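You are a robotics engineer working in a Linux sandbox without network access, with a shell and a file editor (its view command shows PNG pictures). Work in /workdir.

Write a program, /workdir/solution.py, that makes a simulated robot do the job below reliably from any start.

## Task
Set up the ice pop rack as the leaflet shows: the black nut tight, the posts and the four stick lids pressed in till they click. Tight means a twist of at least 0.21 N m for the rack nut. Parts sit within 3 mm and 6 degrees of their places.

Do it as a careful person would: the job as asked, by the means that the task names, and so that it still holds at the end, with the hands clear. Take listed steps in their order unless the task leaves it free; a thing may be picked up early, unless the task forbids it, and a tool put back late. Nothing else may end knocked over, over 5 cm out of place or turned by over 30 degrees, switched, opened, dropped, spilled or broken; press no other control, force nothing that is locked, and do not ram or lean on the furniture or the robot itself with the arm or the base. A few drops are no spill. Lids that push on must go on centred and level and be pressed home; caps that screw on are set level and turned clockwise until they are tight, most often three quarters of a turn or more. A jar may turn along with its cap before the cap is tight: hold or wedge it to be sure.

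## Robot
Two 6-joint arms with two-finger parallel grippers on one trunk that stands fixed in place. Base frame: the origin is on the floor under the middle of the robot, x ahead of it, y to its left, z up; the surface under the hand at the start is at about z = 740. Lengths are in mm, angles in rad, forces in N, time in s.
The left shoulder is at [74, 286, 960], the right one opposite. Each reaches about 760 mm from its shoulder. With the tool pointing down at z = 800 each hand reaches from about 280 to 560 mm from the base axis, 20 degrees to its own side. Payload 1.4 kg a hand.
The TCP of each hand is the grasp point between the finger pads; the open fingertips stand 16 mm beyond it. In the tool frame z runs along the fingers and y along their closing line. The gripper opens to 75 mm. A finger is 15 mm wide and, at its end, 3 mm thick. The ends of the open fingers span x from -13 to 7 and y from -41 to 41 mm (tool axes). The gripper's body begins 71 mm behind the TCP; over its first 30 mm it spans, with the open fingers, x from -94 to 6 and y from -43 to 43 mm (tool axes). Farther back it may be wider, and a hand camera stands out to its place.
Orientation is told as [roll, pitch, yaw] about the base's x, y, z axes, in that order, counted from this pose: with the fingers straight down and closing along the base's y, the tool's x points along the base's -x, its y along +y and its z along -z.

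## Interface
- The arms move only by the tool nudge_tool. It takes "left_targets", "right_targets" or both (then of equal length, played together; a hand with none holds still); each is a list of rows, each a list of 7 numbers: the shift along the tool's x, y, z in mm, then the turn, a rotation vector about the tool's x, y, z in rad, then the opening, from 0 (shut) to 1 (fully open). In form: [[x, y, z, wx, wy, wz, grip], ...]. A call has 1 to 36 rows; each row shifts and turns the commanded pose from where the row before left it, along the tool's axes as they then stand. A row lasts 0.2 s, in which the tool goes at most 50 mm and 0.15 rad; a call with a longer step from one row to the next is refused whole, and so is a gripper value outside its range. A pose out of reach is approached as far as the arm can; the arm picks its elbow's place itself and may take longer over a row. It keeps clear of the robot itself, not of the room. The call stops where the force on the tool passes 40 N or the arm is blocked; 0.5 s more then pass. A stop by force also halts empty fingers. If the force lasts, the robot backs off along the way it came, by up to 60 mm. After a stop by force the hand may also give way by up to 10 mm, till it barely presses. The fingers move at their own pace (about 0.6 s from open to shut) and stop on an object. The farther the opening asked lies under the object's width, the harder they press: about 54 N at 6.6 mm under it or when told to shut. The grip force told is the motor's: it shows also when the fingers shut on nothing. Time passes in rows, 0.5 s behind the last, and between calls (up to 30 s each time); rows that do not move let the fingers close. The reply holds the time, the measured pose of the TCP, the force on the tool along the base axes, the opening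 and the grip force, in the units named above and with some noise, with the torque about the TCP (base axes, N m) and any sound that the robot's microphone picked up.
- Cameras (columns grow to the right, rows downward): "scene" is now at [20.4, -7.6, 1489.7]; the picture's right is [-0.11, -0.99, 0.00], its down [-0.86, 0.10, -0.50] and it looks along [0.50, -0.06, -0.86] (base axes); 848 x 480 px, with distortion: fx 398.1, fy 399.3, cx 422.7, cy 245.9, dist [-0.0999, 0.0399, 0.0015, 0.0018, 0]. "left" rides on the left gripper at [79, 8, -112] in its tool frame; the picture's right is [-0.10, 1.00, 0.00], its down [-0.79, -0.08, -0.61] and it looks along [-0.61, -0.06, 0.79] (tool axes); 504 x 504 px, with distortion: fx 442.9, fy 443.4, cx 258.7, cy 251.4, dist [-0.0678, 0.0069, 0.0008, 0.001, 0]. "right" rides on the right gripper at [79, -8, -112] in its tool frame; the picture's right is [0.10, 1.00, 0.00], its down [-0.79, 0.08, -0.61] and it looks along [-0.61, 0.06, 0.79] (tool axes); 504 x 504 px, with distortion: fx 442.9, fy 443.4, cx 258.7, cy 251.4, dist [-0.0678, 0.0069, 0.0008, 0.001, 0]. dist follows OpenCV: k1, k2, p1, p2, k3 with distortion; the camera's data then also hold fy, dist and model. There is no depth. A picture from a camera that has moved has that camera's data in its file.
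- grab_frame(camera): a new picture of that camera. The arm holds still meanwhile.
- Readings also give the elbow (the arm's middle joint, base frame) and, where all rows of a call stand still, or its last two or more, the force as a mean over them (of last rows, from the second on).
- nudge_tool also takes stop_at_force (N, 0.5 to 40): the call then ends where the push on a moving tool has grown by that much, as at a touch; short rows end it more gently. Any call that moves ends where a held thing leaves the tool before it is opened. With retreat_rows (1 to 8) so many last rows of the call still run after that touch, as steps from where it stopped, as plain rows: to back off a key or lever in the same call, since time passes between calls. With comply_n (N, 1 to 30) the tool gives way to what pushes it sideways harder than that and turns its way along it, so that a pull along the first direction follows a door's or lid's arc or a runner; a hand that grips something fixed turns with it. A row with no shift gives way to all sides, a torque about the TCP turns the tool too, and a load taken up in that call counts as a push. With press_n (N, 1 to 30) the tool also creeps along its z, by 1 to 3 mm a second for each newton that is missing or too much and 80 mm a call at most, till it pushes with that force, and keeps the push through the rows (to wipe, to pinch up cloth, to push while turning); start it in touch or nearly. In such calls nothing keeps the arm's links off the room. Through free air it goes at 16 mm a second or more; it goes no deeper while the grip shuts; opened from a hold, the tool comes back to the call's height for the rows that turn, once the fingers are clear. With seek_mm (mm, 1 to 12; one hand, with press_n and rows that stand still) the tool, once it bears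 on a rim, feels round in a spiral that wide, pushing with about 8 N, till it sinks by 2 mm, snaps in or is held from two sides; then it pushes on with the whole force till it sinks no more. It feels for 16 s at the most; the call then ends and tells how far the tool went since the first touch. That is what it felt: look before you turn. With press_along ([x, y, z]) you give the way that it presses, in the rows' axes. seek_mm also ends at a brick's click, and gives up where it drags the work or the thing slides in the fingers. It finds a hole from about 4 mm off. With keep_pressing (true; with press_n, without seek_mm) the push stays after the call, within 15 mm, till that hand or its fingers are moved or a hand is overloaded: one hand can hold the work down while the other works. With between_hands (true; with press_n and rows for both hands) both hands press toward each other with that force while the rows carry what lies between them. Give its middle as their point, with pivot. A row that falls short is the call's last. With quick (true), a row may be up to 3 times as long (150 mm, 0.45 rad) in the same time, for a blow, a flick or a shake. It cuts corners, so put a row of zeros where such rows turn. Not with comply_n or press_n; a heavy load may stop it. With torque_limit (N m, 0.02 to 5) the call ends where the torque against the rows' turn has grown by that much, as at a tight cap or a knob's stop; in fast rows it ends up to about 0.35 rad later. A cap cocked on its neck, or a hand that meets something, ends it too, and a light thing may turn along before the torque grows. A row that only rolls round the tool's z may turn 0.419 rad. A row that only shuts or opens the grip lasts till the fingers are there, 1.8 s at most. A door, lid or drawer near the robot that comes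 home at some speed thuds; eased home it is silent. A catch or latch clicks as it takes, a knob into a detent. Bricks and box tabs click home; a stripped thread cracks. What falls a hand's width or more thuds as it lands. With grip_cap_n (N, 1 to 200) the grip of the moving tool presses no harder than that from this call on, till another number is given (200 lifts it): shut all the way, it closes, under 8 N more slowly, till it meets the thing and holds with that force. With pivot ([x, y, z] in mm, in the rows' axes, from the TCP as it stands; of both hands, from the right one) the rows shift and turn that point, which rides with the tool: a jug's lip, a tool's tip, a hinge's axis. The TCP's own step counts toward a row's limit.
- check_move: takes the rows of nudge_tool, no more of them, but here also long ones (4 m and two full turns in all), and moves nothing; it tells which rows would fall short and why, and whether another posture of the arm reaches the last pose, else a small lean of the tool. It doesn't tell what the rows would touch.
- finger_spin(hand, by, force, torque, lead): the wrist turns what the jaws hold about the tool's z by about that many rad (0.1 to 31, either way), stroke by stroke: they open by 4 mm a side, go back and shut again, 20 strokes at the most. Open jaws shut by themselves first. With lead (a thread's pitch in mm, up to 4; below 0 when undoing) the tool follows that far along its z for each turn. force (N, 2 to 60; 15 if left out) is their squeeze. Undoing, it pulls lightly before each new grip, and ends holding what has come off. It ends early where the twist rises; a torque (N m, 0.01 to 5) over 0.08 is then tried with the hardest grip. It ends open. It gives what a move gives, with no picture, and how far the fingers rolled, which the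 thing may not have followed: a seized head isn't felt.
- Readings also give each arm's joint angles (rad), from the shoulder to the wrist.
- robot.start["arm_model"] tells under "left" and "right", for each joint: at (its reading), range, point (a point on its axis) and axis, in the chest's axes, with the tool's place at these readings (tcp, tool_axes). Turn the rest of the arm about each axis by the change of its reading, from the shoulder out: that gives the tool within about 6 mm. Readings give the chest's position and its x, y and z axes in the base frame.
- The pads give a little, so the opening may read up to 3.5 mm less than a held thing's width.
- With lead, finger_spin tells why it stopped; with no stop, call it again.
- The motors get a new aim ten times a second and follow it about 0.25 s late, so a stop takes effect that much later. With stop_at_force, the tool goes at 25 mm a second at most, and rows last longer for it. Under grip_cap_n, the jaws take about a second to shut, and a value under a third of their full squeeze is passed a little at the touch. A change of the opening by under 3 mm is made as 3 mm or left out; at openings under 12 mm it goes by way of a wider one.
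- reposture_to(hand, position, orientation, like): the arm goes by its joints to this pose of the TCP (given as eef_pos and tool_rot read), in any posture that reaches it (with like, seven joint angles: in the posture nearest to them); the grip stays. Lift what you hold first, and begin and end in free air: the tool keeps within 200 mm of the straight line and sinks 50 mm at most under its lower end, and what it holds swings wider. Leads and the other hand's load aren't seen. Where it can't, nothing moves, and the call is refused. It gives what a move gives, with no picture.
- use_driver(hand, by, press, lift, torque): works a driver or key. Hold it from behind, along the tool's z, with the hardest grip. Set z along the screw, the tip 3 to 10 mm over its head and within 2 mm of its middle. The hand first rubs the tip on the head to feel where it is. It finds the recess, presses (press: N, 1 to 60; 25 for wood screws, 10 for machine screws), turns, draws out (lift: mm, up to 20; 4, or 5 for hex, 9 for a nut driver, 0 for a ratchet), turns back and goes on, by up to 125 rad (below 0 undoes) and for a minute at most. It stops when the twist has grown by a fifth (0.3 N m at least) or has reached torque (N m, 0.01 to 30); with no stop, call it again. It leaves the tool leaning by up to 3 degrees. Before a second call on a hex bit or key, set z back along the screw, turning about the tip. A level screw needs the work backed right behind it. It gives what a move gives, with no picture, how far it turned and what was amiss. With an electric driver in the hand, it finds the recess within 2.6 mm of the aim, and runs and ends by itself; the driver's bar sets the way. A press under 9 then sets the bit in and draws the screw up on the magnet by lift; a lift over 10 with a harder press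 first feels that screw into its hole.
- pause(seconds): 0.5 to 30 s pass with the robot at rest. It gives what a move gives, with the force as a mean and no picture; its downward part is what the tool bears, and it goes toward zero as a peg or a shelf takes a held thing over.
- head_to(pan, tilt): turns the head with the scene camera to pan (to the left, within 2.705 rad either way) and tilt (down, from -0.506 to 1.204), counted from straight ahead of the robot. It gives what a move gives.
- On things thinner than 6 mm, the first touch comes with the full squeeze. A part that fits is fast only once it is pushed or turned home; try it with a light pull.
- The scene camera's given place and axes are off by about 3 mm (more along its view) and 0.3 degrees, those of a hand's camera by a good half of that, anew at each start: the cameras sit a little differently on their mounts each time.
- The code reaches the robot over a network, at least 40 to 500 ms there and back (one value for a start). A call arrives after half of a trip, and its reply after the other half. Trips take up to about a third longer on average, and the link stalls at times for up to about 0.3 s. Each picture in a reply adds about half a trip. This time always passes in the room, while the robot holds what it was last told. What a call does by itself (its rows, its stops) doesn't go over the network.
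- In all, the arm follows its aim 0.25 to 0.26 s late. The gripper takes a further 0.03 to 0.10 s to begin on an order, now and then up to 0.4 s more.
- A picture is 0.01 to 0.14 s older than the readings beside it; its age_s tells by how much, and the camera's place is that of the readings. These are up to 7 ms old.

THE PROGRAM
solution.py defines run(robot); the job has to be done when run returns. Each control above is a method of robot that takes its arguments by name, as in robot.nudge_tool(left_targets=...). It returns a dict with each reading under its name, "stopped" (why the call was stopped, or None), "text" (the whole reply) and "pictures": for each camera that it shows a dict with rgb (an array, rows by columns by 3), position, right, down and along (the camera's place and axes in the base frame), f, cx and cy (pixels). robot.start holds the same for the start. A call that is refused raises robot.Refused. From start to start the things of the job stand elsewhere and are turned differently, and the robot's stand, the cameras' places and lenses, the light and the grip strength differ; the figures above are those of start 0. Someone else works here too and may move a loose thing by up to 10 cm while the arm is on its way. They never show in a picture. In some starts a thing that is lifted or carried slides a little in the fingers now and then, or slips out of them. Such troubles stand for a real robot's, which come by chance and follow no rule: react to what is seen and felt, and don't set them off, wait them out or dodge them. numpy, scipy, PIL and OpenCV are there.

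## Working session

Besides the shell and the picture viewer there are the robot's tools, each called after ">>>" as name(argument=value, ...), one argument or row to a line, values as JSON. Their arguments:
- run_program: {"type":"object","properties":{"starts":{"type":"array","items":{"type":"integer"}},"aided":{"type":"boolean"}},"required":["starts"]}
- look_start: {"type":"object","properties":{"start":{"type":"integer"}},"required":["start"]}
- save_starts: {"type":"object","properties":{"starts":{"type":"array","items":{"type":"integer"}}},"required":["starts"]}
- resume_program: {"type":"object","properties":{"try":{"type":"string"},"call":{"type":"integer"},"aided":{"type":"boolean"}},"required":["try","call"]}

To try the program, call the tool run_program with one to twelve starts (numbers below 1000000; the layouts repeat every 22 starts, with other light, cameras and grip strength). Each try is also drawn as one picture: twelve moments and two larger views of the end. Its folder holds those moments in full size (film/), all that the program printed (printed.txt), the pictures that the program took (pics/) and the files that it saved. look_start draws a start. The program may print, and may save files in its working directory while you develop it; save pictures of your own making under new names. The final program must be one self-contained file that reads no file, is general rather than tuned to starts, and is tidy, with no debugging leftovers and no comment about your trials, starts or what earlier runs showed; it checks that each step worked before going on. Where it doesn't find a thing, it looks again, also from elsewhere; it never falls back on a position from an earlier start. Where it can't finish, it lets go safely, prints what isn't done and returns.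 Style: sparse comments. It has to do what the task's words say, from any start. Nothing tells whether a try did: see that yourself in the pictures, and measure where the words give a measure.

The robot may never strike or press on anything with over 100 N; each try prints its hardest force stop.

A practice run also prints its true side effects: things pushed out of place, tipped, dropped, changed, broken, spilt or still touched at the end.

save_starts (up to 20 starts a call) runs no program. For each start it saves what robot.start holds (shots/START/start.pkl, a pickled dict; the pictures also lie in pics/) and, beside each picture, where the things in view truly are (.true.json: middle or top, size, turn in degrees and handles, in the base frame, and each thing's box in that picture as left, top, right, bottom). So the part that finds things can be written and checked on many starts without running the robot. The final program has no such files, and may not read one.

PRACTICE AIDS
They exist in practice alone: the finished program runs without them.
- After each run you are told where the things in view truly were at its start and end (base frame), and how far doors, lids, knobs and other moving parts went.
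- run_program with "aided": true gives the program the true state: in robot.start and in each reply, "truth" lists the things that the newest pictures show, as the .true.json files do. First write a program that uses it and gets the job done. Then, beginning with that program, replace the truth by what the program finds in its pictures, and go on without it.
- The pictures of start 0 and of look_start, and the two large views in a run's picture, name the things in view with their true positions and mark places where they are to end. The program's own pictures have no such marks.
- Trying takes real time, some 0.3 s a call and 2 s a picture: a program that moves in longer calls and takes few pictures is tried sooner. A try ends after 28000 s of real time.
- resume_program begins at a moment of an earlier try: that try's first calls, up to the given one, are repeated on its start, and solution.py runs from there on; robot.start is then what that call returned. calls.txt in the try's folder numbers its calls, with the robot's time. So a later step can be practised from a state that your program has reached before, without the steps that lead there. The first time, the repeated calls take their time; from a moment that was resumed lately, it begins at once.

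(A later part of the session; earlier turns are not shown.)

```bash
cd /workdir; cat dev/tail.py dev/lg.sh dev/mont.py dev/h.py dev/ed.py dev/build.sh; ls runs/016_start4 | head -30; ls runs/016_start4/pics | head -10; ls runs/016_start4/pics | wc -l
```

```text
# ================= development only =================
import os, pickle, time, traceback
np.set_printoptions(suppress=True, linewidth=200, precision=1)
_S = dict(calls=0, t=0.0, looks=0, depth=0)
_F = open("log.txt", "w", buffering=1)
def L(*a): print("%3d %5.1f" % (_S["calls"], _S["t"]), "  " * _S["depth"], *a, file=_F)
def _name(a):
    if isinstance(a, Thing): return "%s%s l%.0f" % (a.kind, a.middle(), np.degrees(lean(a.place())))
    if isinstance(a, Arm): return a.name
    if isinstance(a, Plan): return "%s %s w%.0f pitch%.0f skew%d cost%.1f" % (_name(a.thing), a.arm.name, a.width, np.degrees(np.arccos(-a.grasp[2, 2])), a.skew, a.cost)
    if isinstance(a, Berth): return "%s%s l%.0f" % (a.host.kind if a.host else "table", a.pose[:3, 3], np.degrees(lean(a.pose)))
    if isinstance(a, np.ndarray): return str(a.shape)
    return str(a)[:40]
def _wrap(cls, name):
    f = getattr(cls, name)
    def g(self, *a, **k):
        L("%s.%s" % (cls.__name__[0], name), *map(_name, a)); _S["depth"] += 1
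        try: return f(self, *a, **k)
        except Setback as e:
            if not hasattr(e, "told"): e.told = 1; L("!! SETBACK", e)
            raise
        finally: _S["depth"] -= 1
    setattr(cls, name, g)
for _n in "survey scan pick put lower press set_down let_go screw tighten install make_room check".split(): _wrap(Job, _n)
_wrap(World, "lose")
class _Robot:
    def __init__(s, r): s.r, s.start, s.Refused = r, r.start, r.Refused
    def __getattr__(s, n):
        def call(**k):
            _S["calls"] += 1; r = getattr(s.r, n)(**k); _S["t"] = r.get("time", 0); _S["reply"] = r
            if "truth" in r: _S["truth"] = r["truth"]
            return r
        return call
_play = Arm.play
def play(self, poses, **o):
    self.heard, old = "", self.heard; ok = _play(self, poses, **o)
    t = self.tool(); d = untwist(self.command @ inv(self.pose))[3:]
    L("-", self.name[0], len(poses), "at", t[:3, 3], "lag", self.command[:3, 3] - self.pose[:3, 3], np.degrees(d), "F", self.force, "Tz %.2f w %.1f" % (self.torque[2], self.width),
      *(["held", self.held.place()[:3, 3]] if self.held else []), *(["%s=%s" % (k[:6], v) for k, v in o.items()]), self.heard, self.stopped[:150])
    self.heard = old + self.heard
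    return ok
Arm.play = play
_look, _regain = World.look, World.regain
def regain(self, view, thing, old):
    p = thing.middle(); r = _regain(self, view, thing, old)
    if r: L("  regained", thing.kind, thing.middle() - p, "was %.2f" % old.score)
    else: _S["bad"].append("%s %.2f/%.2f" % (thing.kind, old.score, old.share))
    return r
def look(self, arm):
    t0 = time.process_time(); _S["bad"] = []; before = {t: inv(arm.tool()) @ t.place() for t in self.things}
    v = _look(self, arm); _S["looks"] += 1; im = np.array(_S["reply"]["pictures"][arm.name]["rgb"])[:400].copy()
    for t in self.things:
        if t.holder in (None, arm):
            o, _ = v.outline(t.shape, t.place(), self.in_front(v, t.shape, t.place(), t), 150)
            for p in v.pixels(apply(t.place(), o.points)): cv2.circle(im, tuple(np.int32(p * 8)), 5, (255, 0, 0) if t in v.used else (0, 0, 255), -1, cv2.LINE_AA, 3)
    os.makedirs("ov", exist_ok=True); cv2.putText(im, str(_S["calls"]), (5, 392), 0, 0.8, (255, 255, 0), 2)
    cv2.imwrite("ov/%04d.jpg" % _S["calls"], im[..., ::-1], [cv2.IMWRITE_JPEG_QUALITY, 88])
    L("look %.1fs" % (time.process_time() - t0), *["%s %.2f d%.1f;" % (t.kind, s, norm(apply(before[t], t.shape.middle) - apply(inv(arm.tool()), t.middle()))) for t, s in v.used.items()], *(["BAD", *_S["bad"]] if _S["bad"] else []))
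    return v
World.look, World.regain = look, regain
_ARM = "error anchor command lead opening lens lens_mount lens_offsets held_width".split()
def _save(job):
    w = job.world
    pickle.dump(dict(arms=[{k: getattr(a, k) for k in _ARM} for a in w.arms], cov=w.covariance, scenery=np.float16(w.scenery - 740), seated=w.seated, lost=w.lost,
                     things=[(t.kind, t.pose, t.slot) for t in w.things]), open("state_%04d.pkl" % _S["calls"], "wb"))
    L("STATE", [(k, x) for k, x in w.seated][-1:], "cpu %.0f" % time.process_time())
def _load(robot, path):
    st = pickle.load(open(path, "rb")); robot.start = {**robot.start, "pictures": {n: a["lens"] for n, a in zip(("left", "right"), st["arms"])}}
    job = Job(robot); w = job.world
    for a, d in zip(w.arms, st["arms"]): a.__dict__.update(d)
    w.covariance, w.scenery, w.seated, w.lost = st["cov"], np.float32(st["scenery"]) + 740, st["seated"], st["lost"]
    w.things = [Thing(k, p, s) for k, p, s in st["things"]]; w.rack.shape = rack_shape(w.seated)
    return job
_install, _survey = Job.install, Job.survey
def install(self, kind):
    _install(self, kind); _save(self)
def survey(self):
    _survey(self)
    for t in self.world.things: L("found", _name(t))
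    _save(self)
Job.install, Job.survey = install, survey
_run = run
def run(robot):
    robot = _Robot(robot)
    try:
        if RESUME:
            _S["calls"] = int(RESUME[-8:-4]); job = _load(robot, RESUME)
            try: resumed(job)
            except Setback as e: print("Not done", e)
            job.persist(job.park)
        else: _run(robot)
    except Exception:
        L(traceback.format_exc()); print(traceback.format_exc()[-200:])
    L("END cpu %.0f looks %d rss %d" % (time.process_time(), _S["looks"], __import__("resource").getrusage(0).ru_maxrss / 1024))
def resumed(job):
    job.persist(job.make_room) if not job.world.seated else 0
    for kind in SEATS:
        for _ in job.world.open_seats(kind): job.persist(job.install, kind)
RESUME = None
# sh dev/lg.sh RUN FROM TO [lag] : compact log
awk -v a=$2 -v b=$3 '$1>=a && $1<=b' /workdir/runs/$1/log.txt | sed -E 's/  +/ /g; s/\[ /[/g; s/; the commanded pose.*//; s/stopped in row ([0-9]+) \([a-z]+ hand\):/STOP\1/; s/grip_c=200//; s/stop_a=10/s/' | if [ -z "$4" ]; then sed -E 's/lag \[[^]]*\] \[[^]]*\] //'; else cat; fi | cut -c1-${W:-170}
import sys, cv2, numpy as np
d=sys.argv[1]; ns=sys.argv[2:]
ims=[cv2.imread(f"/workdir/runs/{d}/ov/{int(n):04d}.jpg") for n in ns]
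c=min(len(ims),3)
while len(ims)%c: ims.append(np.zeros_like(ims[0]))
cv2.imwrite("/tmp/m.png",np.vstack([np.hstack(ims[i:i+c]) for i in range(0,len(ims),c)]))
"offline harness"
import sys,time; sys.path.insert(0,'/workdir/dev')
import glob
exec('\n'.join(open(f).read() for f in sorted(glob.glob('/workdir/src/[a-z]_*.py'))))
from sv import *
np.set_printoptions(suppress=True,linewidth=170,precision=2)
class Fake:
    def __init__(s,st): s.start=st
def draw(view,im,shape,pose,others=(),col=(255,0,0),k=1):
    o,_=view.outline(shape,pose,others,500)
    for p in view.pixels(apply(pose,o.points)): cv2.circle(im,tuple(np.int32(((p+.5)*k-.5)*8)),5,col,-1,cv2.LINE_AA,3)
NAMES={'mold plate':'plate','round pop mold':'round mold','flat pop mold':'flat mold','rack post':'post','rack nut':'nut','round stick lid':'round lid','flat stick lid':'flat lid','rack base':'base'}
B, C, D, E, F, G, H = ["/workdir/src/%s.py" % n for n in "b_shapes c_arm d_space e_view f_world g_plan h_job".split()]
A = "/workdir/src/a_geometry.py"
def sub(path, old, new):
    s = open(path).read(); assert s.count(old) == 1, (path, old, s.count(old))
    open(path, "w").write(s.replace(old, new))
def cut(path, start, end, new):
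    s = open(path).read(); assert s.count(start) == 1, (start, s.count(start)); a = s.index(start); b = s.index(end, a) if end else len(s)
    open(path, "w").write(s[:a] + new + s[b:])
cd /workdir; cat src/[a-z]_*.py $@ > solution.py; python -c "import solution" ; wc -l solution.py; date
calls.txt
film
film.png
log.txt
ov
pics
printed.txt
solution.py
state_0026.pkl
state_0208.pkl
state_0234.pkl
state_0260.pkl
000_left.json
000_left.png
000_right.json
000_right.png
000_scene.json
000_scene.png
004_left.json
004_left.png
006_left.json
006_left.png
210
```

```bash
cd /workdir; sh dev/lg.sh 016_start11 110 205 lag
```

```text
110 201.3 - l 3 at [361.8 -47.5 872.9] lag [-0.6 -1.2 0.5] [0.2 -0.3 0. ] F [-0.5 -0.5 -1.2] Tz 0.02 w 28.5 held [361.4 -49.3 847. ] 
111 202.1 - l 1 at [362.5 -48.2 874.9] lag [-0.6 -1.4 0.5] [0.1 -0.4 -0.2] F [-0.1 0.2 -0.1] Tz 0.01 w 28.5 held [362.1 -50. 849. ] 
112 203.6 - l 5 at [362.2 -49.1 869. ] lag [-0.3 -0.8 -3.6] [0.3 -0.1 -0. ] F [-1.2 0.6 2. ] Tz 0.00 w 28.5 held [362. -51. 843.1] s 
113 204.4 - l 1 at [362.2 -49.2 869. ] lag [-0.3 -0.7 -3.6] [0.3 -0.1 -0. ] F [-1.1 1.3 2.6] Tz -0.01 w 28.5 held [362. -51.1 843.1] s 
114 205.6 - l 3 at [361.7 -49.8 870.5] lag [-0.1 -0.8 -1. ] [0.1 -0.4 0. ] F [-0.6 -0.2 -0.3] Tz -0.01 w 28.5 held [361.6 -51.7 844.6] 
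115 206.7 - l 3 at [362.1 -51.5 874. ] lag [-0.7 -0.3 -0.1] [0.4 -0. 0.4] F [-0.8 0.3 -0.3] Tz 0.01 w 28.5 held [362. -53.4 848.2] 
116 207.5 - l 1 at [361.2 -50.3 874.7] lag [-0.5 -0.9 0. ] [0.5 0. 0.4] F [1.7 -0.8 -0.1] Tz 0.02 w 28.5 held [360.9 -52.2 848.9] 
117 209.1 - l 5 at [360.9 -51.4 869.5] lag [0. -0.6 -4.6] [0.5 -0.5 0. ] F [0.5 1.4 3.5] Tz 0.04 w 28.5 held [360.4 -53.2 843.6] s 
118 210.3 - l 3 at [361.2 -50.9 870.4] lag [-0.8 -1.4 -0.9] [0.3 -0.3 0.2] F [-1.2 -0.1 -0.3] Tz -0.01 w 28.5 held [360.6 -52.7 844.6] 
119 211.4 - l 3 at [364.2 -50.4 874.2] lag [-0.3 -0.4 -0.2] [0.3 -0.3 -0. ] F [-0.8 -0.1 0. ] Tz -0.01 w 28.5 held [363.9 -52.2 848.3] 
120 212.2 - l 1 at [364.8 -48.9 874.5] lag [-0.6 -0.9 0.1] [0.2 -0.2 -0.3] F [-0.1 -1.5 -0.3] Tz 0.02 w 28.5 held [364.6 -50.6 848.6] 
121 213.0 - l 1 at [365.1 -49.3 876. ] lag [-1.1 -1. -1. ] [0.1 -0.1 -0.2] F [-0.3 0.6 -0.4] Tz 0.00 w 28.5 held [364.8 -51.1 850.2] 
122 213.8 - l 1 at [364. -49.3 874.9] lag [-0.5 -1. -1. ] [0. -0.1 0. ] F [-0.9 0.3 -0.5] Tz 0.00 w 28.5 held [363.7 -51.1 849.1] 
123 215.4 - l 5 at [363.4 -49.9 868.5] lag [0.7 -0.5 -4.6] [0.5 -0.6 0.2] F [-1.9 2.9 4.9] Tz -0.05 w 28.5 held [362.9 -52. 842.6] s 
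124 216.2 - l 1 at [363.2 -50.1 868.6] lag [0.9 -0.3 -4.7] [0.5 -0.6 0.2] F [0. 1.9 3.6] Tz 0.00 w 28.5 held [362.7 -52.2 842.7] s 
125 217.3 - l 3 at [363.3 -50.6 869.5] lag [-0.5 -0.6 -2. ] [0.2 -0.3 -0. ] F [0.6 0.1 0.8] Tz 0.01 w 28.5 held [362.6 -52.7 843.7] 
126 218.3 - l 1 at [363.4 -50.3 869.4] lag [-0.6 -0.9 -1.8] [0.2 -0.3 -0. ] F [-0.3 -0.4 0.1] Tz 0.00 w 36.6 held [362.7 -52.4 843.5]  
127 220.1 - l 6 at [380.6 -26.2 919.1] lag [-0.4 -1.1 1.4] [0. -0.4 -0. ] F [-0.5 0.6 -1.4] Tz 0.00 w 36.6 
127 220.1 J.screw nut[362.2 -51.5 851. ] l0
128 224.5 - l 17 at [200.6 476.4 977.3] lag [-1.5 -0.5 0.9] [0.3 0.1 -0.1] F [0.2 0.2 0. ] Tz 0.02 w 74.5 
129 231.1 - r 30 at [362.6 -51.5 923.8] lag [-0.4 0. 0.2] [0. 0. 0.4] F [1.4 1. 0.2] Tz -0.01 w 75.0 
130 0.0 look 0.4s base 0.82 d0.9; BAD nut 0.11/1.00
131 232.6 - r 1 at [362.8 -52.1 922.7] lag [-0.6 0.5 0.5] [0. -0. 0.1] F [0.6 0.1 -0.3] Tz -0.03 w 46.0  
132 234.5 - r 7 at [371. -58. 873.9] lag [-9.3 7.3 -9.2] [2.2 3.1 0.1] F [1. -1.4 9.1] Tz 0.09 w 46.0 
133 235.9 - r 4 at [372.1 -57.6 871.7] lag [-19.5 13.5 -16. ] [4.5 6.4 0.2] F [1.6 -3.3 22.9] Tz 0.05 w 46.2 
134 237.2 - r 4 at [372. -59.2 868.6] lag [-29.6 21.5 -18.8] [7. 9.2 0.2] F [4.1 -4.5 26.6] Tz 0.12 w 46.2 
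135 238.6 - r 4 at [366.4 -57.3 866.5] lag [-34.1 27.3 -18.9] [8.6 10.8 0.2] F [3.5 -6.2 26. ] Tz 0.24 w 46.5 
135 238.6 !! SETBACK the right arm falls short
136 240.4 - r 6 at [334.1 -27.5 905.3] lag [-1.7 0.3 1.5] [0.2 0.1 0.1] F [-0.2 0.6 0.8] Tz 0.00 w 46.0 heard: thud 
136 240.4 J.install nut
136 240.4 J.screw nut[362.4 -51.4 851. ] l0
137 242.2 - r 4 at [362.5 -51.3 923.8] lag [-0.2 -0.2 0.2] [-0.3 -0.4 0.1] F [-0.2 0.5 -0.2] Tz 0.01 w 75.0 heard: thud, thud 
138 0.0 W.lose nut[362.7 -51.5 851. ] l0
138 0.0 look 0.4s base 0.84 d0.8; BAD nut 0.12/1.00
139 243.6 - r 1 at [362. -50.8 924.4] lag [-0.2 -0.5 0.1] [-0.1 -0.1 0.1] F [1. 0.1 -0.1] Tz 0.01 w 46.0  
140 245.6 - r 7 at [361.8 -51.4 865.5] lag [0.7 -0.6 -1.3] [-0.4 -0.1 0.3] F [-0.4 0.1 0.6] Tz 0.02 w 46.0 
141 246.3 - r 1 at [362.4 -52. 864. ] lag [1. -0.1 -1.2] [-0.4 -0.3 0.1] F [-0.6 -0.1 0.8] Tz -0.03 w 46.0 
142 249.7 - r 1 at [363.1 -52.7 863.3] lag [0.3 0.6 -0.5] [-0.1 -0.2 -0. ] F [0. -0.4 0.4] Tz -0.01 w 0.0 grip_c=8 
143 250.9 - r 1 at [363.1 -52.6 863.4] lag [0.3 0.5 -0.6] [-0.1 -0.2 -0. ] F [0.9 0.5 -0.3] Tz 0.00 w 46.5  
143 250.9 !! SETBACK the fingers missed the nut
144 252.7 - r 6 at [364.2 -52.2 920.8] lag [0.2 -0.1 1.4] [-0.3 -0.3 0.1] F [-1.2 0.3 -0.8] Tz 0.00 w 46.5 
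144 252.7 J.install nut
144 252.7 J.scan (40, 3) 2
145 255.2 - r 9 at [347. -165.1 1005.5] lag [-0.1 -0.4 1.3] [0.1 -0.4 -0.1] F [0.2 0.6 -0.7] Tz -0.02 w 75.0 
146 0.0 look 0.2s base 0.75 d1.3;
147 257.5 - r 7 at [494.3 -39.8 921.1] lag [0.8 -0.1 0.3] [-0.3 -0.2 0.3] F [-2.1 -2.2 -1.6] Tz -0.03 w 75.0 
148 0.0 look 0.2s base 0.84 d3.0; round lid 0.82 d2.6;
148 0.0 J.scan (136, 3) 4
149 265.5 - r 28 at [195.7 -482. 979.2] lag [0. -0.2 0.1] [-0.1 -0.1 -0.3] F [-0.8 -0.1 -0.3] Tz -0.02 w 75.0 
150 268.9 - l 14 at [394. 128.9 1097.2] lag [-0.2 -1.4 1.1] [-0.1 0.2 0.1] F [1. 0.2 0.2] Tz -0.02 w 74.5 
151 0.0 look 0.2s base 0.81 d1.9; lid board 0.83 d2.0; round lid 0.78 d2.1;
152 274.4 - l 23 at [320.2 177.2 924.6] lag [-0.6 0.1 0.4] [0.4 0. -0.1] F [-1.5 0.3 0.1] Tz -0.02 w 74.5 
153 0.0 look 0.3s base 0.60 d2.8;
154 277.2 - l 9 at [388. 76.5 933.2] lag [-0.2 -0.7 0.1] [0.2 -0.6 0.1] F [-0.1 1.6 0. ] Tz 0.01 w 74.5 
155 0.0 look 0.3s base 0.81 d1.7; mold board 0.68 d1.7;
156 282.7 - l 23 at [199.1 477.6 977.6] lag [0. -1.5 0.4] [0.2 -0.3 0.2] F [-0.1 0. -0.6] Tz -0.07 w 74.5 
157 289.2 - r 29 at [343.7 -159.8 1065.1] lag [0.2 -0. 1. ] [-0.2 -0.1 0.3] F [-0.6 1.1 0.8] Tz 0.01 w 75.0 
158 0.0 look 0.2s base 0.84 d1.2; lid board 0.71 d0.9;
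158 0.0 J.scan (462, 3) 10
159 297.9 - r 29 at [195.1 -482.3 979.6] lag [0.7 0.1 -0.3] [0.1 -0.2 -0.2] F [0.1 -1.6 -0.2] Tz -0.02 w 75.0 
160 303.1 - l 23 at [337.2 389.3 1101.1] lag [-0.9 -0.3 1.4] [0.5 -0.2 -0.2] F [0.1 -0.6 -0.6] Tz 0.01 w 74.5 
161 0.0 look 0.2s mold board 0.76 d2.1; flat mold 0.90 d1.6;
162 305.6 - l 8 at [279.4 514.7 1094.1] lag [0.5 -1.3 1.1] [0. -0.5 0.1] F [-0.3 -0.1 -0.7] Tz 0.03 w 74.5 
163 0.0 look 0.2s
164 307.7 - l 6 at [243.9 488.4 1088.3] lag [-0.4 -1.1 1.1] [-0.1 -0.1 -0.3] F [-0.7 0.1 -0.1] Tz 0.00 w 74.5 
165 0.0 look 0.3s mold board 0.68 d1.3; flat mold 0.75 d1.0; flat mold 0.83 d1.4; round mold 0.72 d1.1; round mold 0.82 d1.4;
166 313.3 - l 23 at [222.1 108.5 1176.4] lag [-0.5 -1.3 0.7] [-0.1 0.1 0.1] F [0.4 -0.5 0.6] Tz 0.01 w 74.5 
167 0.0 look 0.2s base 0.71 d1.0; lid board 0.57 d1.4; flat lid 0.74 d1.3; round lid 0.72 d2.6; round lid 0.79 d1.5;
168 316.9 - l 14 at [198.8 475.9 977.5] lag [0.1 -0.1 0.7] [0.2 0.2 -0.2] F [0.3 -0.1 1. ] Tz -0.03 w 74.5 
169 323.3 - r 29 at [359.1 -103.1 1182.4] lag [0.3 0.1 1.9] [0.1 -0.1 0.2] F [1.1 0.5 -0.1] Tz 0.00 w 75.0 
170 0.0 look 0.2s base 0.85 d1.4; mold board 0.69 d1.4; flat mold 0.79 d1.9; round mold 0.75 d1.4; round mold 0.79 d1.6;
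171 325.2 - r 5 at [282. -126.8 1120.4] lag [-0.2 -0.2 1.1] [0.4 -0.1 -0.1] F [0.1 -0.1 1. ] Tz 0.04 w 75.0 
172 0.0 look 0.2s base 0.79 d0.6; mold board 0.76 d0.9; flat mold 0.81 d1.1; round lid 0.86 d0.9; round mold 0.87 d1.1;
173 327.9 - r 9 at [385.7 -339.3 1154.3] lag [-0.1 -0.4 0.2] [0. -0. -0.2] F [-0.8 0. 0.4] Tz 0.02 w 75.0 
174 0.0 look 0.2s flat lid 0.84 d1.5; flat lid 0.87 d0.7; round lid 0.88 d0.5;
175 330.2 - r 7 at [379.5 -281.4 981.2] lag [0.7 0.7 0.2] [0.3 -0.2 0. ] F [0. 1. 0.5] Tz -0.03 w 75.0 
176 0.0 look 0.3s base 0.69 d0.1; lid board 0.89 d0.9; round lid 0.72 d2.0; round lid 0.90 d0.7;
177 333.4 - r 11 at [197. -542. 917.8] lag [0.2 0.1 0. ] [0.1 -0.2 -0. ] F [-1.1 1.1 0. ] Tz 0.02 w 75.0 
178 0.0 look 0.2s lid board 0.83 d0.6; flat lid 0.92 d0.3; flat lid 0.85 d0.9;
179 338.4 - r 20 at [257.3 -356.4 1031. ] lag [0.7 1.1 1.4] [0. 0. -0.2] F [-0.4 0. 0.2] Tz 0.04 w 75.0 
180 0.0 look 0.2s lid board 0.86 d0.5; flat lid 0.80 d0.4; flat lid 0.83 d0.5; round lid 0.81 d0.5; round lid 0.78 d0.5;
180 0.0 J.scan (462, 3) 10
181 351.4 - r 7 at [196.2 -481.4 979.1] lag [0. -1. -0.1] [-0.1 0. 0.2] F [-0.9 0.8 -0.4] Tz -0.01 w 75.0 
182 355.8 - l 19 at [355.6 540.1 1045.4] lag [-0.5 -0.8 2. ] [0.2 0. -0. ] F [1.7 1.4 1.3] Tz 0.06 w 74.5 
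183 0.0 look 0.1s mold board 0.74 d2.1; flat mold 0.79 d2.1;
184 358.6 - l 10 at [346.5 261.8 1092.2] lag [-0.5 -1.7 1.2] [0.3 -0.1 -0. ] F [-0.5 0.2 -0.1] Tz -0.03 w 74.5 
185 0.0 look 0.2s base 0.69 d0.8; mold board 0.83 d1.4; flat mold 0.73 d1.4; round mold 0.70 d1.2; round mold 0.72 d1.7;
186 363.3 - l 19 at [236.2 577.3 961. ] lag [-0.3 -0.6 0.1] [0. -0.1 0.3] F [-0.3 -1.2 -0.5] Tz -0.05 w 74.5 
187 0.0 look 0.1s
188 368.5 - l 22 at [544. 446.4 996.4] lag [0.3 -1.4 1.8] [-0.3 -0.2 0.1] F [-1.2 -0.6 0. ] Tz -0.02 w 74.5 
189 0.0 look 0.2s flat mold 0.81 d1.6; round mold 0.81 d1.5;
190 371.8 - l 12 at [440.2 51.6 1007.2] lag [0. -1.5 -0.4] [0.4 -0. -0.2] F [2. 0.2 0.5] Tz 0.00 w 74.5 
191 0.0 look 0.2s base 0.83 d1.8; lid board 0.77 d2.5; round lid 0.79 d2.3;
192 375.7 - l 15 at [199.6 476.9 977.8] lag [-0.7 -1.2 0.5] [0.1 0.2 0.1] F [0.9 1. -0.7] Tz 0.01 w 74.5 
193 379.7 - r 17 at [332.9 -1.1 1189.2] lag [0.4 0.5 2.4] [0.3 0.2 0.2] F [-1.2 0.1 -0.5] Tz 0.00 w 75.0 
194 0.0 look 0.2s base 0.83 d1.2; mold board 0.68 d1.8; flat mold 0.79 d2.1; flat mold 0.80 d1.9; round mold 0.81 d1.7;
195 385.6 - r 25 at [249.2 -327.1 1045.1] lag [0.9 -0.9 0.5] [-0.3 0.1 -0.1] F [1.2 0.4 0.4] Tz -0.01 w 75.0 
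196 0.0 look 0.3s lid board 0.92 d0.8; flat lid 0.87 d0.7; flat lid 0.85 d1.2; round lid 0.81 d1.0; round lid 0.82 d1.5;
197 388.1 - r 8 at [370.3 -322. 990.6] lag [0.4 0.2 0.2] [-0.1 -0.1 0.1] F [1.3 1.7 1.2] Tz 0.01 w 75.0 
198 0.0 look 0.2s lid board 0.83 d1.5; flat lid 0.80 d1.9; flat lid 0.89 d1.5; round lid 0.76 d1.5;
199 390.0 - r 5 at [403.8 -388.4 1071.3] lag [0.2 0.4 2. ] [-0. -0.4 0.2] F [0.1 0.8 -0.8] Tz -0.01 w 75.0 
200 0.0 look 0.2s lid board 0.93 d1.4; flat lid 0.96 d1.4; flat lid 0.87 d1.4; round lid 0.74 d1.3;
201 392.5 - r 8 at [295.1 -269. 1024.2] lag [0.2 0.5 -0.1] [0.4 -0.1 0. ] F [0.2 -0.9 -0.5] Tz -0.04 w 75.0 
202 0.0 look 0.3s base 0.78 d0.9; lid board 0.92 d0.8; round lid 0.79 d1.0;
202 0.0 J.pick nut[245.4 -626.8 854.5] l142 right w29 pitch60 skew8 cost11.7
204 412.6 - r 37 at [271. -562.7 865.7] lag [1. -0.6 0.3] [-0.2 -0.1 0.2] F [0.4 -0.3 1.1] Tz 0.02 w 75.0 
205 0.0 W.lose nut[245.4 -626.8 854.5] l142
205 0.0 look 0.4s BAD nut 0.02/1.00
205 0.0 !! SETBACK the nut lies otherwise than expected
205 0.0 J.survey
205 0.0 J.scan (462, 3) 12
```

```bash
cd /workdir; W=200 sh dev/lg.sh 016_start11 80 110 lag; ls runs/016_start11/ov | sed -n 15,45p | tr '\n' ' '
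```

```text
 80 163.2 - l 9 at [355.1 33.5 866.1] lag [2.2 -3.9 2. ] [-1.1 -0.7 0.2] F [0.7 -1.4 -1.8] Tz -0.03 w 21.6 held [360. -46.9 852.7] 
 80 163.2 J.lower left base[362.7 -51. 828. ] l0
 81 0.0 look 0.4s base 0.69 d0.8; plate 0.61 d0.3; round mold 0.82 d1.5;
 82 164.8 - l 3 at [357. 30.7 862.4] lag [2.2 -4.4 0.6] [-1.3 -0.6 0.4] F [-0.2 0.5 -0.2] Tz 0.00 w 21.4 held [362. -50. 850.1] 
 83 165.6 - l 1 at [356.9 30. 860.5] lag [2.7 -4.8 1.2] [-1.3 -0.8 0.3] F [-1. 0.4 -1.9] Tz -0.05 w 21.4 held [362.2 -50.8 848.5] 
 84 166.4 - l 1 at [358.2 29.3 860.8] lag [1.9 -4.5 1.3] [-1.1 -0.7 0. ] F [-0.3 0.1 -2.1] Tz -0.02 w 21.4 held [363.8 -51.5 849.2] 
 85 167.2 - l 1 at [358.1 29.3 860.9] lag [1.2 -4.1 1.2] [-0.9 -0.5 -0.2] F [0.6 -1.1 -1.8] Tz -0.02 w 21.4 held [363.5 -51.5 849.3] 
 86 168.7 - l 5 at [356.9 29.6 851.4] lag [1.8 -4.1 0.8] [-0.7 -0.4 -0.3] F [-0.3 0.4 -2.2] Tz 0.03 w 21.4 held [362.2 -51.2 839.6] s 
 87 169.5 - l 1 at [357.6 29.1 852.3] lag [1.7 -3.6 0.9] [-0.8 -0.4 -0.4] F [-1.6 1.5 -2.2] Tz 0.03 w 21.4 held [362.9 -51.7 840.4] 
 88 171.1 - l 5 at [357.6 30.1 842.7] lag [1.4 -4.1 0.7] [-0.9 -0.3 -0. ] F [-0.9 0.5 -1.6] Tz -0.01 w 21.4 held [362.3 -50.7 830.6] s 
 89 172.2 - l 3 at [357.8 29.8 840.5] lag [1.2 -3.8 -0.7] [-0.9 -0.4 -0.1] F [-2.1 0.5 1. ] Tz 0.01 w 21.4 held [362.7 -51. 828.4] s 
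 90 173.0 - l 1 at [358.2 30.1 840.8] lag [1.3 -3.9 0.6] [-0.7 -0.3 -0.3] F [-0.6 1.2 -0.5] Tz 0.03 w 21.4 held [363. -50.7 828.8] 
 91 173.9 - l 1 at [359.3 28.8 841.5] lag [0.2 -2.6 -0.1] [-0.7 -0.3 -0.4] F [0. 1.2 0.1] Tz -0.02 w 31.5 held [364.2 -52. 829.5]  
 92 175.7 - l 6 at [335.3 24.4 896.9] lag [0.3 0.6 -0.4] [-0. -0.2 -0.1] F [1.4 -1.4 0.3] Tz 0.02 w 31.5 
 92 175.7 J.check left plate[362.6 -51.1 830.5] l0 0.0
 93 0.0 look 0.4s plate 0.64 d1.1; round mold 0.87 d1.1;
 93 0.0 STATE [('plate', 0.0)] cpu 45
 93 0.0 J.install nut
 93 0.0 J.pick nut[281.1 425.3 749.7] l0 left w29 pitch20 skew0 cost0.1
 94 181.7 - l 21 at [276.3 449.1 819.5] lag [-0.3 -1.1 -0.6] [-0.2 -0.3 0. ] F [0.1 -0.3 0.4] Tz -0.02 w 74.5 
 95 0.0 look 0.3s flat mold 0.61 d1.2; nut 0.76 d1.1;
 96 183.1 - l 1 at [275.8 448.9 818.6] lag [0.5 0.1 -0.3] [0. -0.2 0.1] F [-0.8 0.1 0.7] Tz -0.05 w 42.6  
 97 184.8 - l 6 at [279.2 434.7 781.8] lag [0.3 -0.2 -0.7] [-0.5 -0.4 0.2] F [-0.2 0. 0. ] Tz 0.01 w 42.6 
 98 186.6 - l 6 at [279.3 428.1 762.8] lag [1.6 -0.6 -1. ] [-0.3 -0.3 0.2] F [0.1 -0.6 0.7] Tz -0.02 w 42.6 s 
 99 187.6 - l 1 at [280. 427.2 762.7] lag [0.9 0.3 -0.9] [0. -0.2 0.2] F [0. 0. 2.5] Tz 0.01 w 28.5  
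100 188.9 - l 4 at [279.4 427.2 786. ] lag [1.1 -0.2 1.2] [-0. -0.4 -0.3] F [0. 0.3 -1.2] Tz -0.04 w 28.5 held [280. 424.8 762.1] 
101 0.0 look 0.4s flat mold 0.61 d2.3; nut 0.70 d2.9;
101 0.0 J.put nut[281. 425.2 771.8] l7 left w29 pitch20 skew0 cost0.1
102 193.8 - l 19 at [363.7 -49.2 881.9] lag [-0.7 -0.1 -0.6] [-0. 0.2 -0.1] F [0.4 -0.9 0.4] Tz -0.02 w 28.5 held [363.3 -51.1 856.6] 
102 193.8 J.lower left base[362.6 -51.3 840. ] l0
103 0.0 look 0.4s base 0.85 d0.4; nut 0.71 d0.5;
104 195.4 - l 3 at [363.2 -48.5 874.4] lag [-1. -0.6 -0.5] [-0.1 0.3 0.1] F [-0.9 0.5 0.2] Tz -0.02 w 28.5 held [362.9 -50.3 848.8] 
105 196.2 - l 1 at [362.7 -49.3 874.7] lag [-0.9 -0.7 -0.5] [-0.2 0.3 0.3] F [-0.5 1.1 -0.3] Tz -0.02 w 28.5 held [362.4 -51.2 849.1] 
106 197.8 - l 5 at [361.1 -49.6 869. ] lag [0.9 -0.7 -4.9] [0.5 -0.2 0.1] F [-0.2 0.5 2.8] Tz -0.04 w 28.5 held [360.5 -51.8 843.4] s 
107 198.6 - l 1 at [361.1 -49.6 869. ] lag [0.9 -0.7 -4.9] [0.5 -0.2 0.1] F [0.6 0.7 3.5] Tz 0.01 w 28.5 held [360.5 -51.8 843.4] s 
108 199.7 - l 3 at [361.4 -49.6 869.9] lag [-1.2 -0.7 -1.4] [0.1 0.1 0.2] F [-0.1 1.1 1.2] Tz 0.01 w 28.5 held [360.7 -52. 844.3] 
109 0.0 look 0.3s base 0.85 d0.7; nut 0.71 d0.3;
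110 201.3 - l 3 at [361.8 -47.5 872.9] lag [-0.6 -1.2 0.5] [0.2 -0.3 0. ] F [-0.5 -0.5 -1.2] Tz 0.02 w 28.5 held [361.4 -49.3 847. ] 
0037.jpg 0053.jpg 0059.jpg 0061.jpg 0073.jpg 0079.jpg 0081.jpg 0093.jpg 0095.jpg 0101.jpg 0103.jpg 0109.jpg 0130.jpg 0138.jpg 0146.jpg 0148.jpg 0151.jpg 0153.jpg 0155.jpg 0158.jpg 0161.jpg 0163.jpg 0165.jpg 0167.jpg 0170.jpg 0172.jpg 0174.jpg 0176.jpg 0178.jpg 0180.jpg 0183.jpg 
```

```bash
cd /workdir; python dev/mont.py 016_start11 95 101 103 109 130 138
```

```text
(no output)
```

View /tmp/m.png

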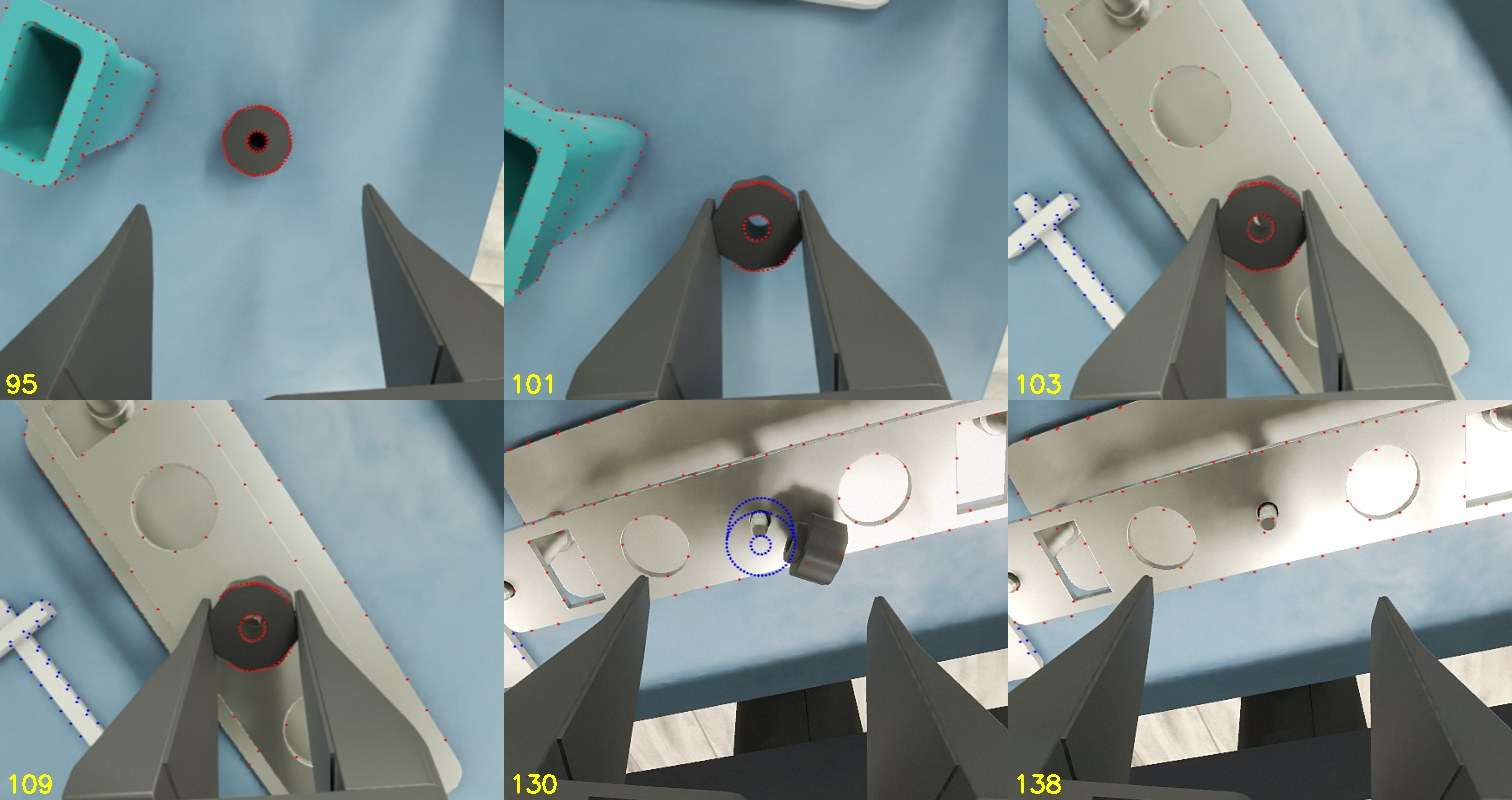

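```bash
cd /workdir; W=190 sh dev/lg.sh 016_start5 150 172 lag; ls runs/016_start5/ov | awk '$1>"0149" && $1<"0240"' | tr '\n' ' '
```

```text
150 267.7 - r 1 at [654.9 -123.8 780.7] lag [2.7 -1.9 -0.1] [-0.1 0. 0.2] F [-1.1 -0.1 -0.5] Tz -0.01 w 37.0 
151 268.6 - r 1 at [654.3 -121.7 779.4] lag [2.9 -2.4 0.1] [-0.2 0. -0.1] F [-0.7 -0.8 -0.2] Tz 0.04 w 37.0 
152 270.6 - r 6 at [669.1 -122.4 764. ] lag [1.3 -2.4 0.6] [-0.5 -0.1 -0.2] F [-1. -0.5 0.8] Tz 0.01 w 37.0 s 
153 271.7 - r 1 at [668.6 -121.5 764.1] lag [1.8 -3.4 0.6] [-0.4 -0.2 0.1] F [0.9 0.7 3.3] Tz 0.14 w 22.8  
154 273.3 - r 4 at [664.5 -124. 781.3] lag [6.5 -0.1 8.2] [0.5 -1.2 -0.2] F [2.5 1.2 -3.3] Tz -0.02 w 22.6 held [671.6 -44.2 770.1] 
155 0.0 look 0.3s plate 0.69 d2.7;
155 0.0 J.put plate[670.9 -45. 769.6] l2 right w23 pitch42 skew0 cost2.8
156 276.1 - r 6 at [513.5 -132.1 867.3] lag [-1.5 -1.5 -0.3] [-0.7 0.6 0.8] F [-1.3 -0.6 -0.8] Tz -0.16 w 20.6 held [523.3 -53. 857.3] 
156 276.1 J.lower right base[520.5 -54.5 828.2] l0
157 0.0 regained plate [-3.8 -3. 0.1] was 0.33
157 0.0 look 0.6s base 0.66 d1.9; plate 0.72 d4.8;
158 279.6 - r 9 at [519.9 -132. 862. ] lag [2.1 -0.1 0.8] [0.6 -0.5 0.3] F [-1.5 -0.8 -1.3] Tz 0.04 w 20.6 held [515.1 -55.8 854.5] 
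159 280.9 - r 3 at [519.6 -130.9 861. ] lag [6. 0.3 2.6] [0.9 -1.1 -0.4] F [-2.5 -2.1 0.5] Tz 0.04 w 20.4 held [515. -54.6 854.3] 
160 281.8 - r 1 at [522. -131. 861.4] lag [7.5 0.7 4. ] [1.1 -1.4 -0.4] F [-2.7 0.2 -0.9] Tz 0.03 w 20.4 held [518.2 -54.6 854.7] 
161 282.8 - r 1 at [525.5 -130.9 861.9] lag [5.4 1. 4.7] [0.8 -1. -0.4] F [-3.4 -1. -1.7] Tz -0.01 w 20.4 held [521.8 -54.5 855.8] 
162 0.0 look 0.4s base 0.64 d1.3; plate 0.62 d0.5;
163 284.9 - r 3 at [524.3 -129.1 860. ] lag [4.6 -1. 0. ] [-0. -0.4 -0.4] F [-0.6 -0.4 3.2] Tz 0.09 w 20.4 held [521. -52.4 854.6] 
164 286.2 - r 3 at [524.9 -129.3 857. ] lag [2.8 -2.8 -1.3] [-0.8 -0.1 -0.4] F [-2.3 -1. 3.8] Tz 0.07 w 20.5 held [521.7 -52.5 851.3] 
165 287.6 - r 3 at [524.8 -128.8 856.9] lag [1.1 -5.1 -2.4] [-1.2 -0.1 -0.4] F [-2.6 -1.5 4.6] Tz 0.10 w 20.4 held [521.6 -52.1 850.9] 
166 288.5 - r 1 at [524.8 -129.2 856.9] lag [-0.7 -7.1 -3.5] [-1.6 0.1 -0.4] F [-0.4 -0.8 6. ] Tz 0.05 w 20.4 held [521.7 -52.5 850.8] 
167 290.0 - r 5 at [525.2 -129.6 857.4] lag [0. 0. 0.] [0. 0. 0.] F [-1.1 -0.6 2.5] Tz -0.02 w 20.4 held [522.1 -52.8 851.7] s STOP4 the force on the tool changed by as much as was asked
168 291.4 - r 3 at [525.9 -131.6 857. ] lag [-1.4 -5. -3.1] [-1.5 0.3 -0.3] F [-1.5 1.4 7.6] Tz 0.00 w 20.4 held [523. -54.9 851.1] 
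169 0.0 look 0.4s base 0.57 d1.2; plate 0.62 d1.6;
170 293.4 - r 3 at [525.5 -129.5 857. ] lag [-3.7 -6.6 -4.6] [-2.2 0.5 -0.3] F [-1.3 -0.8 6.2] Tz 0.08 w 20.4 held [522.9 -52.3 851.8] 
171 294.8 - r 3 at [524.9 -129. 857.1] lag [-5.4 -8.6 -6.3] [-2.7 0.9 -0.2] F [0.5 0.6 7.8] Tz 0.07 w 20.4 held [522.5 -51.7 851.5] 
172 295.7 - r 1 at [524.8 -129.5 856.7] lag [-7.1 -10.1 -7.6] [-3. 1.8 -0.2] F [-0.3 1.1 10.7] Tz 0.08 w 20.4 held [522.4 -52.3 850.7] 
0155.jpg 0157.jpg 0162.jpg 0169.jpg 0194.jpg 0226.jpg 0234.jpg 
```

```bash
cd /workdir; ls runs/016_start5/ov | awk '$1>"0140" && $1<"0156"' | tr '\n' ' '; python dev/mont.py 016_start5 $(ls runs/016_start5/ov | awk '$1>"0140" && $1<"0155"' | tail -1 | cut -c1-4) 155 157 162 169 194
```

```text
0146.jpg 0155.jpg 
```

View /tmp/m.png

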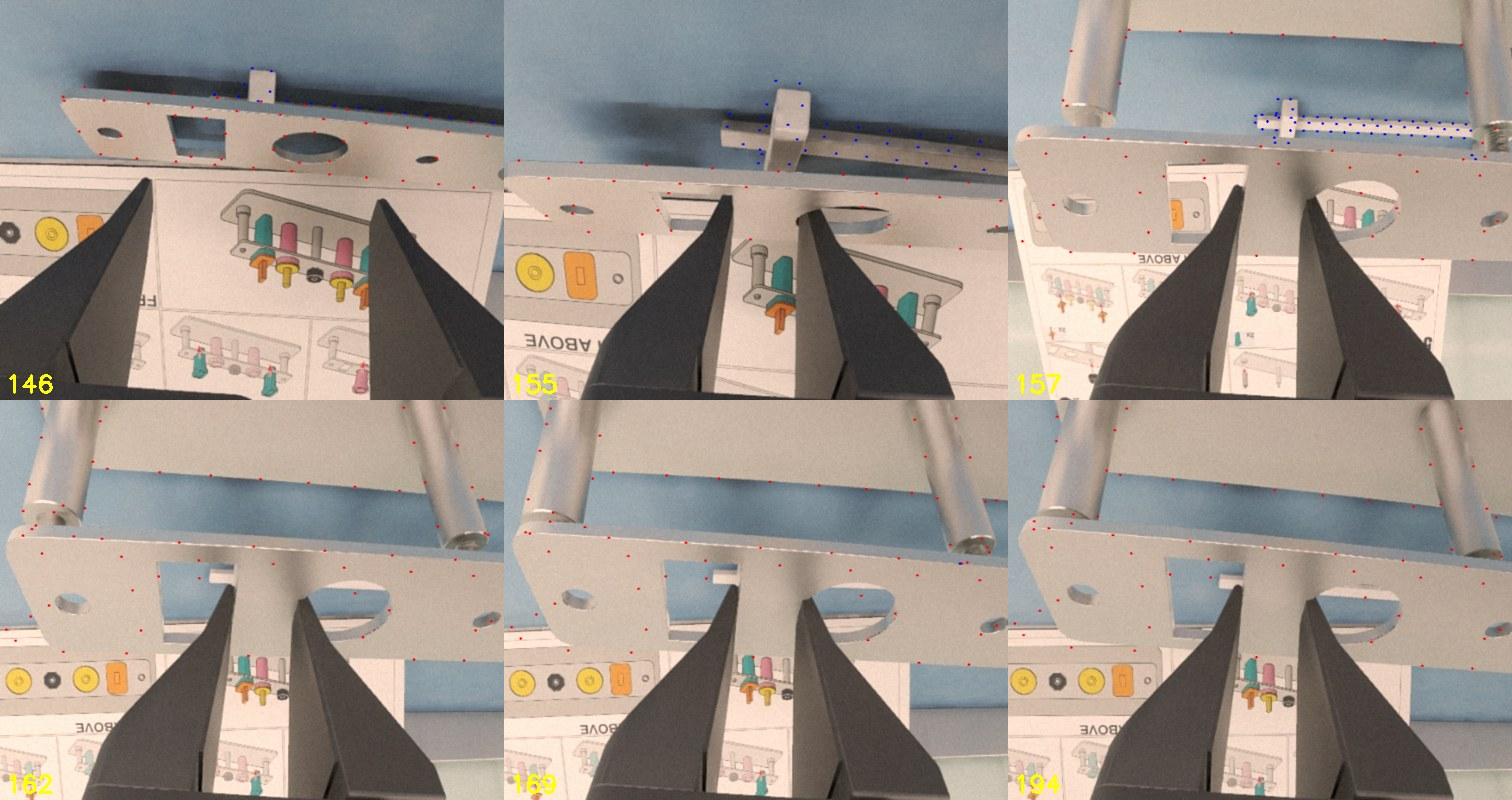

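```bash
cd /workdir; ls runs/016_start5/film; tail -3 runs/016_start5/calls.txt | cut -c1-200; W=190 sh dev/lg.sh 016_start5 173 240 lag | awk 'NR%3==0 || /SETB|look|J\./'
```

```text
00_0s.png
01_31s.png
02_98s.png
03_127s.png
04_157s.png
05_220s.png
06_276s.png
07_381s.png
08_473s.png
09_587s.png
10_815s.png
11_901s.png
448 887.3 s nudge_tool
449 887.5 s grab_frame
450 900.5 s nudge_tool
175 300.4 - r 5 at [525. -130.9 856.9] lag [-8.2 -9.6 -7.9] [-2.7 1.8 0. ] F [0.9 0.1 6.5] Tz 0.00 w 20.4 held [522.8 -53.7 850.7] 
178 304.0 - r 1 at [523.9 -132.4 855.9] lag [-15.7 -9.1 -9.9] [-2.9 3.3 1.2] F [1.7 3. 10.8] Tz -0.21 w 20.4 held [520.3 -55.2 849.8] 
181 308.6 - r 6 at [522. -129.9 856.3] lag [-15.3 -8.8 -9.2] [-2.7 3.3 1. ] F [2.5 0.6 10.2] Tz -0.04 w 20.4 held [517.7 -52.8 849.8] 
184 312.7 - r 3 at [521.2 -132.5 855.2] lag [-11.2 -9.3 -9.4] [-2.5 2.9 -1. ] F [-1. -0.8 9.3] Tz 0.12 w 20.4 held [519.2 -55.3 849. ] 
187 317.4 - r 5 at [521.5 -133.3 855.5] lag [-8.5 -8.6 -7.7] [-2.3 2.1 -0.7] F [-2. -0.1 8.9] Tz 0.16 w 20.4 held [519.9 -56.1 849.4] 
190 321.2 - r 1 at [522.9 -130. 855.5] lag [-3.4 -4.9 -7. ] [-1.6 0.7 1.1] F [-1.3 -1.3 13.3] Tz -0.16 w 20.4 held [518.5 -53. 848.8] 
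193 325.1 - r 3 at [523.6 -131. 855.9] lag [-3.4 -2.3 -6. ] [-1. 0.6 0.7] F [-2.6 -0.8 9.3] Tz 0.01 w 20.4 held [518.9 -53.9 849.3] 
194 0.0 look 0.3s base 0.56 d0.8; plate 0.61 d1.4;
196 328.8 - r 4 at [521.1 -131.2 856. ] lag [-8.4 -7.9 -8. ] [-2.1 2. -1.2] F [-1.2 -0.9 9.7] Tz 0.20 w 20.4 held [519.7 -54.3 850.7] 
199 332.7 - r 5 at [522.1 -131.9 857.4] lag [0. 0. 0.] [0. 0. 0.] F [-2.6 -1.5 4. ] Tz 0.01 w 20.4 held [520.9 -55. 852.1] s STOP4 the force on the tool changed by as much as was asked
202 337.4 - r 3 at [525. -132.5 855.4] lag [-4.2 -5.9 -8.4] [-2.2 1.1 1.3] F [-3.3 -1.6 14.1] Tz -0.03 w 20.4 held [520.5 -55.7 849.1] 
205 341.2 - r 5 at [526. -130.2 857.6] lag [0. 0. 0.] [0. 0. 0.] F [-0.7 0.1 2.6] Tz -0.04 w 20.4 held [520.1 -53.5 851.3] s STOP4 the force on the tool changed by as much as was asked
208 345.9 - r 4 at [520.3 -129.8 855.8] lag [-9.4 -3.8 -8.2] [-1. 2.5 -1.7] F [-1.7 -2.1 13.9] Tz 0.26 w 20.2 held [520. -52.8 849.8] 
211 350.1 - r 5 at [520.5 -129.6 857.3] lag [0. 0. 0.] [0. 0. 0.] F [-2.3 -1. 4.7] Tz 0.05 w 20.2 held [520.9 -52.7 851.3] s STOP4 the force on the tool changed by as much as was asked
214 355.0 - r 3 at [524.5 -132.9 855.5] lag [-6.5 -7.4 -8.3] [-2.3 1.8 1.8] F [-1.6 1.7 14.2] Tz -0.30 w 20.4 held [518.7 -56.1 850.2] 
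217 359.3 - r 5 at [525.8 -132.4 857.3] lag [0. 0. 0.] [0. 0. 0.] F [-1.9 -1. 2.7] Tz -0.06 w 20.4 held [519.2 -55.7 852.1] s STOP4 the force on the tool changed by as much as was asked
220 364.5 - r 4 at [522.1 -131.6 855.4] lag [-6.8 -3.3 -7.7] [-0.5 1.5 -2.5] F [-3.6 -1.6 12.6] Tz 0.39 w 20.4 held [520.9 -54.8 847.6] 
223 368.9 - r 5 at [522.6 -131.7 856.9] lag [0. 0. 0.] [0. 0. 0.] F [0.1 0.4 6. ] Tz 0.06 w 20.4 held [522.3 -54.9 850. ] s STOP5 the force on the tool changed by as much as was asked
224 370.6 !! SETBACK the plate does not go in
225 372.9 - r 8 at [512. -131. 929.6] lag [3.5 2.9 9. ] [1.1 -1.1 0.4] F [-0.4 -0.3 -2.8] Tz 0.05 w 20.4 held [515.8 -54.2 923.3] 
226 0.0 look 0.4s base 0.71 d1.4; plate 0.54 d1.2;
226 0.0 J.put plate[517.4 -55.5 926.3] l3 right w23 pitch42 skew0 cost2.8
227 375.3 - r 4 at [517.4 -133.2 857.6] lag [5. 2.3 5.2] [0.6 -1.3 0.7] F [0. -0.4 1.2] Tz -0.02 w 20.4 held [515.8 -56.8 850.5] 
227 375.3 J.lower right base[520.1 -54.4 828.2] l0
229 378.1 - r 3 at [519. -132. 856.5] lag [12.6 4.3 4.1] [1.2 -3. -0.2] F [-2.5 -1.9 8.3] Tz 0.10 w 20.4 held [515.9 -55.6 850. ] 
232 382.3 - r 5 at [516.6 -132.9 856.6] lag [0. 0. 0.] [0. 0. 0.] F [-2.7 -2.4 3.8] Tz 0.08 w 20.4 held [513.3 -56.5 849.4] s STOP4 the force on the tool changed by as much as was asked
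234 0.0 look 0.5s base 0.56 d0.4; plate 0.54 d0.4;
235 386.4 - r 3 at [525. -130.2 856.8] lag [7.4 5.5 2.4] [1.8 -1.5 -0.9] F [-4.9 -2.7 7.4] Tz 0.17 w 20.4 held [522.6 -53.3 850.2] 
238 390.5 - r 3 at [525.1 -129.5 856.7] lag [-0.1 4.8 -1.3] [1.8 0.4 -1.7] F [-1.6 -2.2 9.9] Tz 0.24 w 20.4 held [523.1 -52.6 850.4] 
```

View /workdir/runs/016_start5/film/07_381s.png

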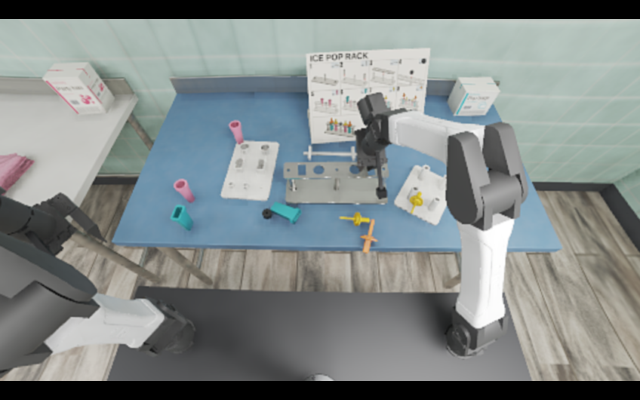

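```bash
cd /workdir; python -c "
import cv2,numpy as np
a=cv2.imread('runs/016_start5/film/07_381s.png'); print(a.shape)
a=cv2.resize(a[90:230,260:440],None,fx=4,fy=4,interpolation=cv2.INTER_CUBIC)
b=cv2.imread('runs/016_start5/ov/0226.jpg'); b=cv2.resize(b,(706,560))
cv2.imwrite('/tmp/m.png',np.hstack([a,b]))"; head -12 runs/016_start5/calls.txt; ls runs/016_start5/pics | tail -5; cat runs/016_start5/pics/155_right.json | head -c 600
```

```text
(400, 640, 3)
1 3.6 s nudge_tool
2 8.4 s nudge_tool
3 8.6 s grab_frame
4 11.8 s nudge_tool
5 12.1 s grab_frame
6 14.4 s nudge_tool
7 14.7 s grab_frame
8 16.9 s nudge_tool
9 17.1 s grab_frame
10 24.1 s nudge_tool
11 24.3 s grab_frame
12 26.9 s nudge_tool
494_right.png
496_right.json
496_right.png
498_right.json
498_right.pngcat: runs/016_start5/pics/155_right.json: No such file or directory
```

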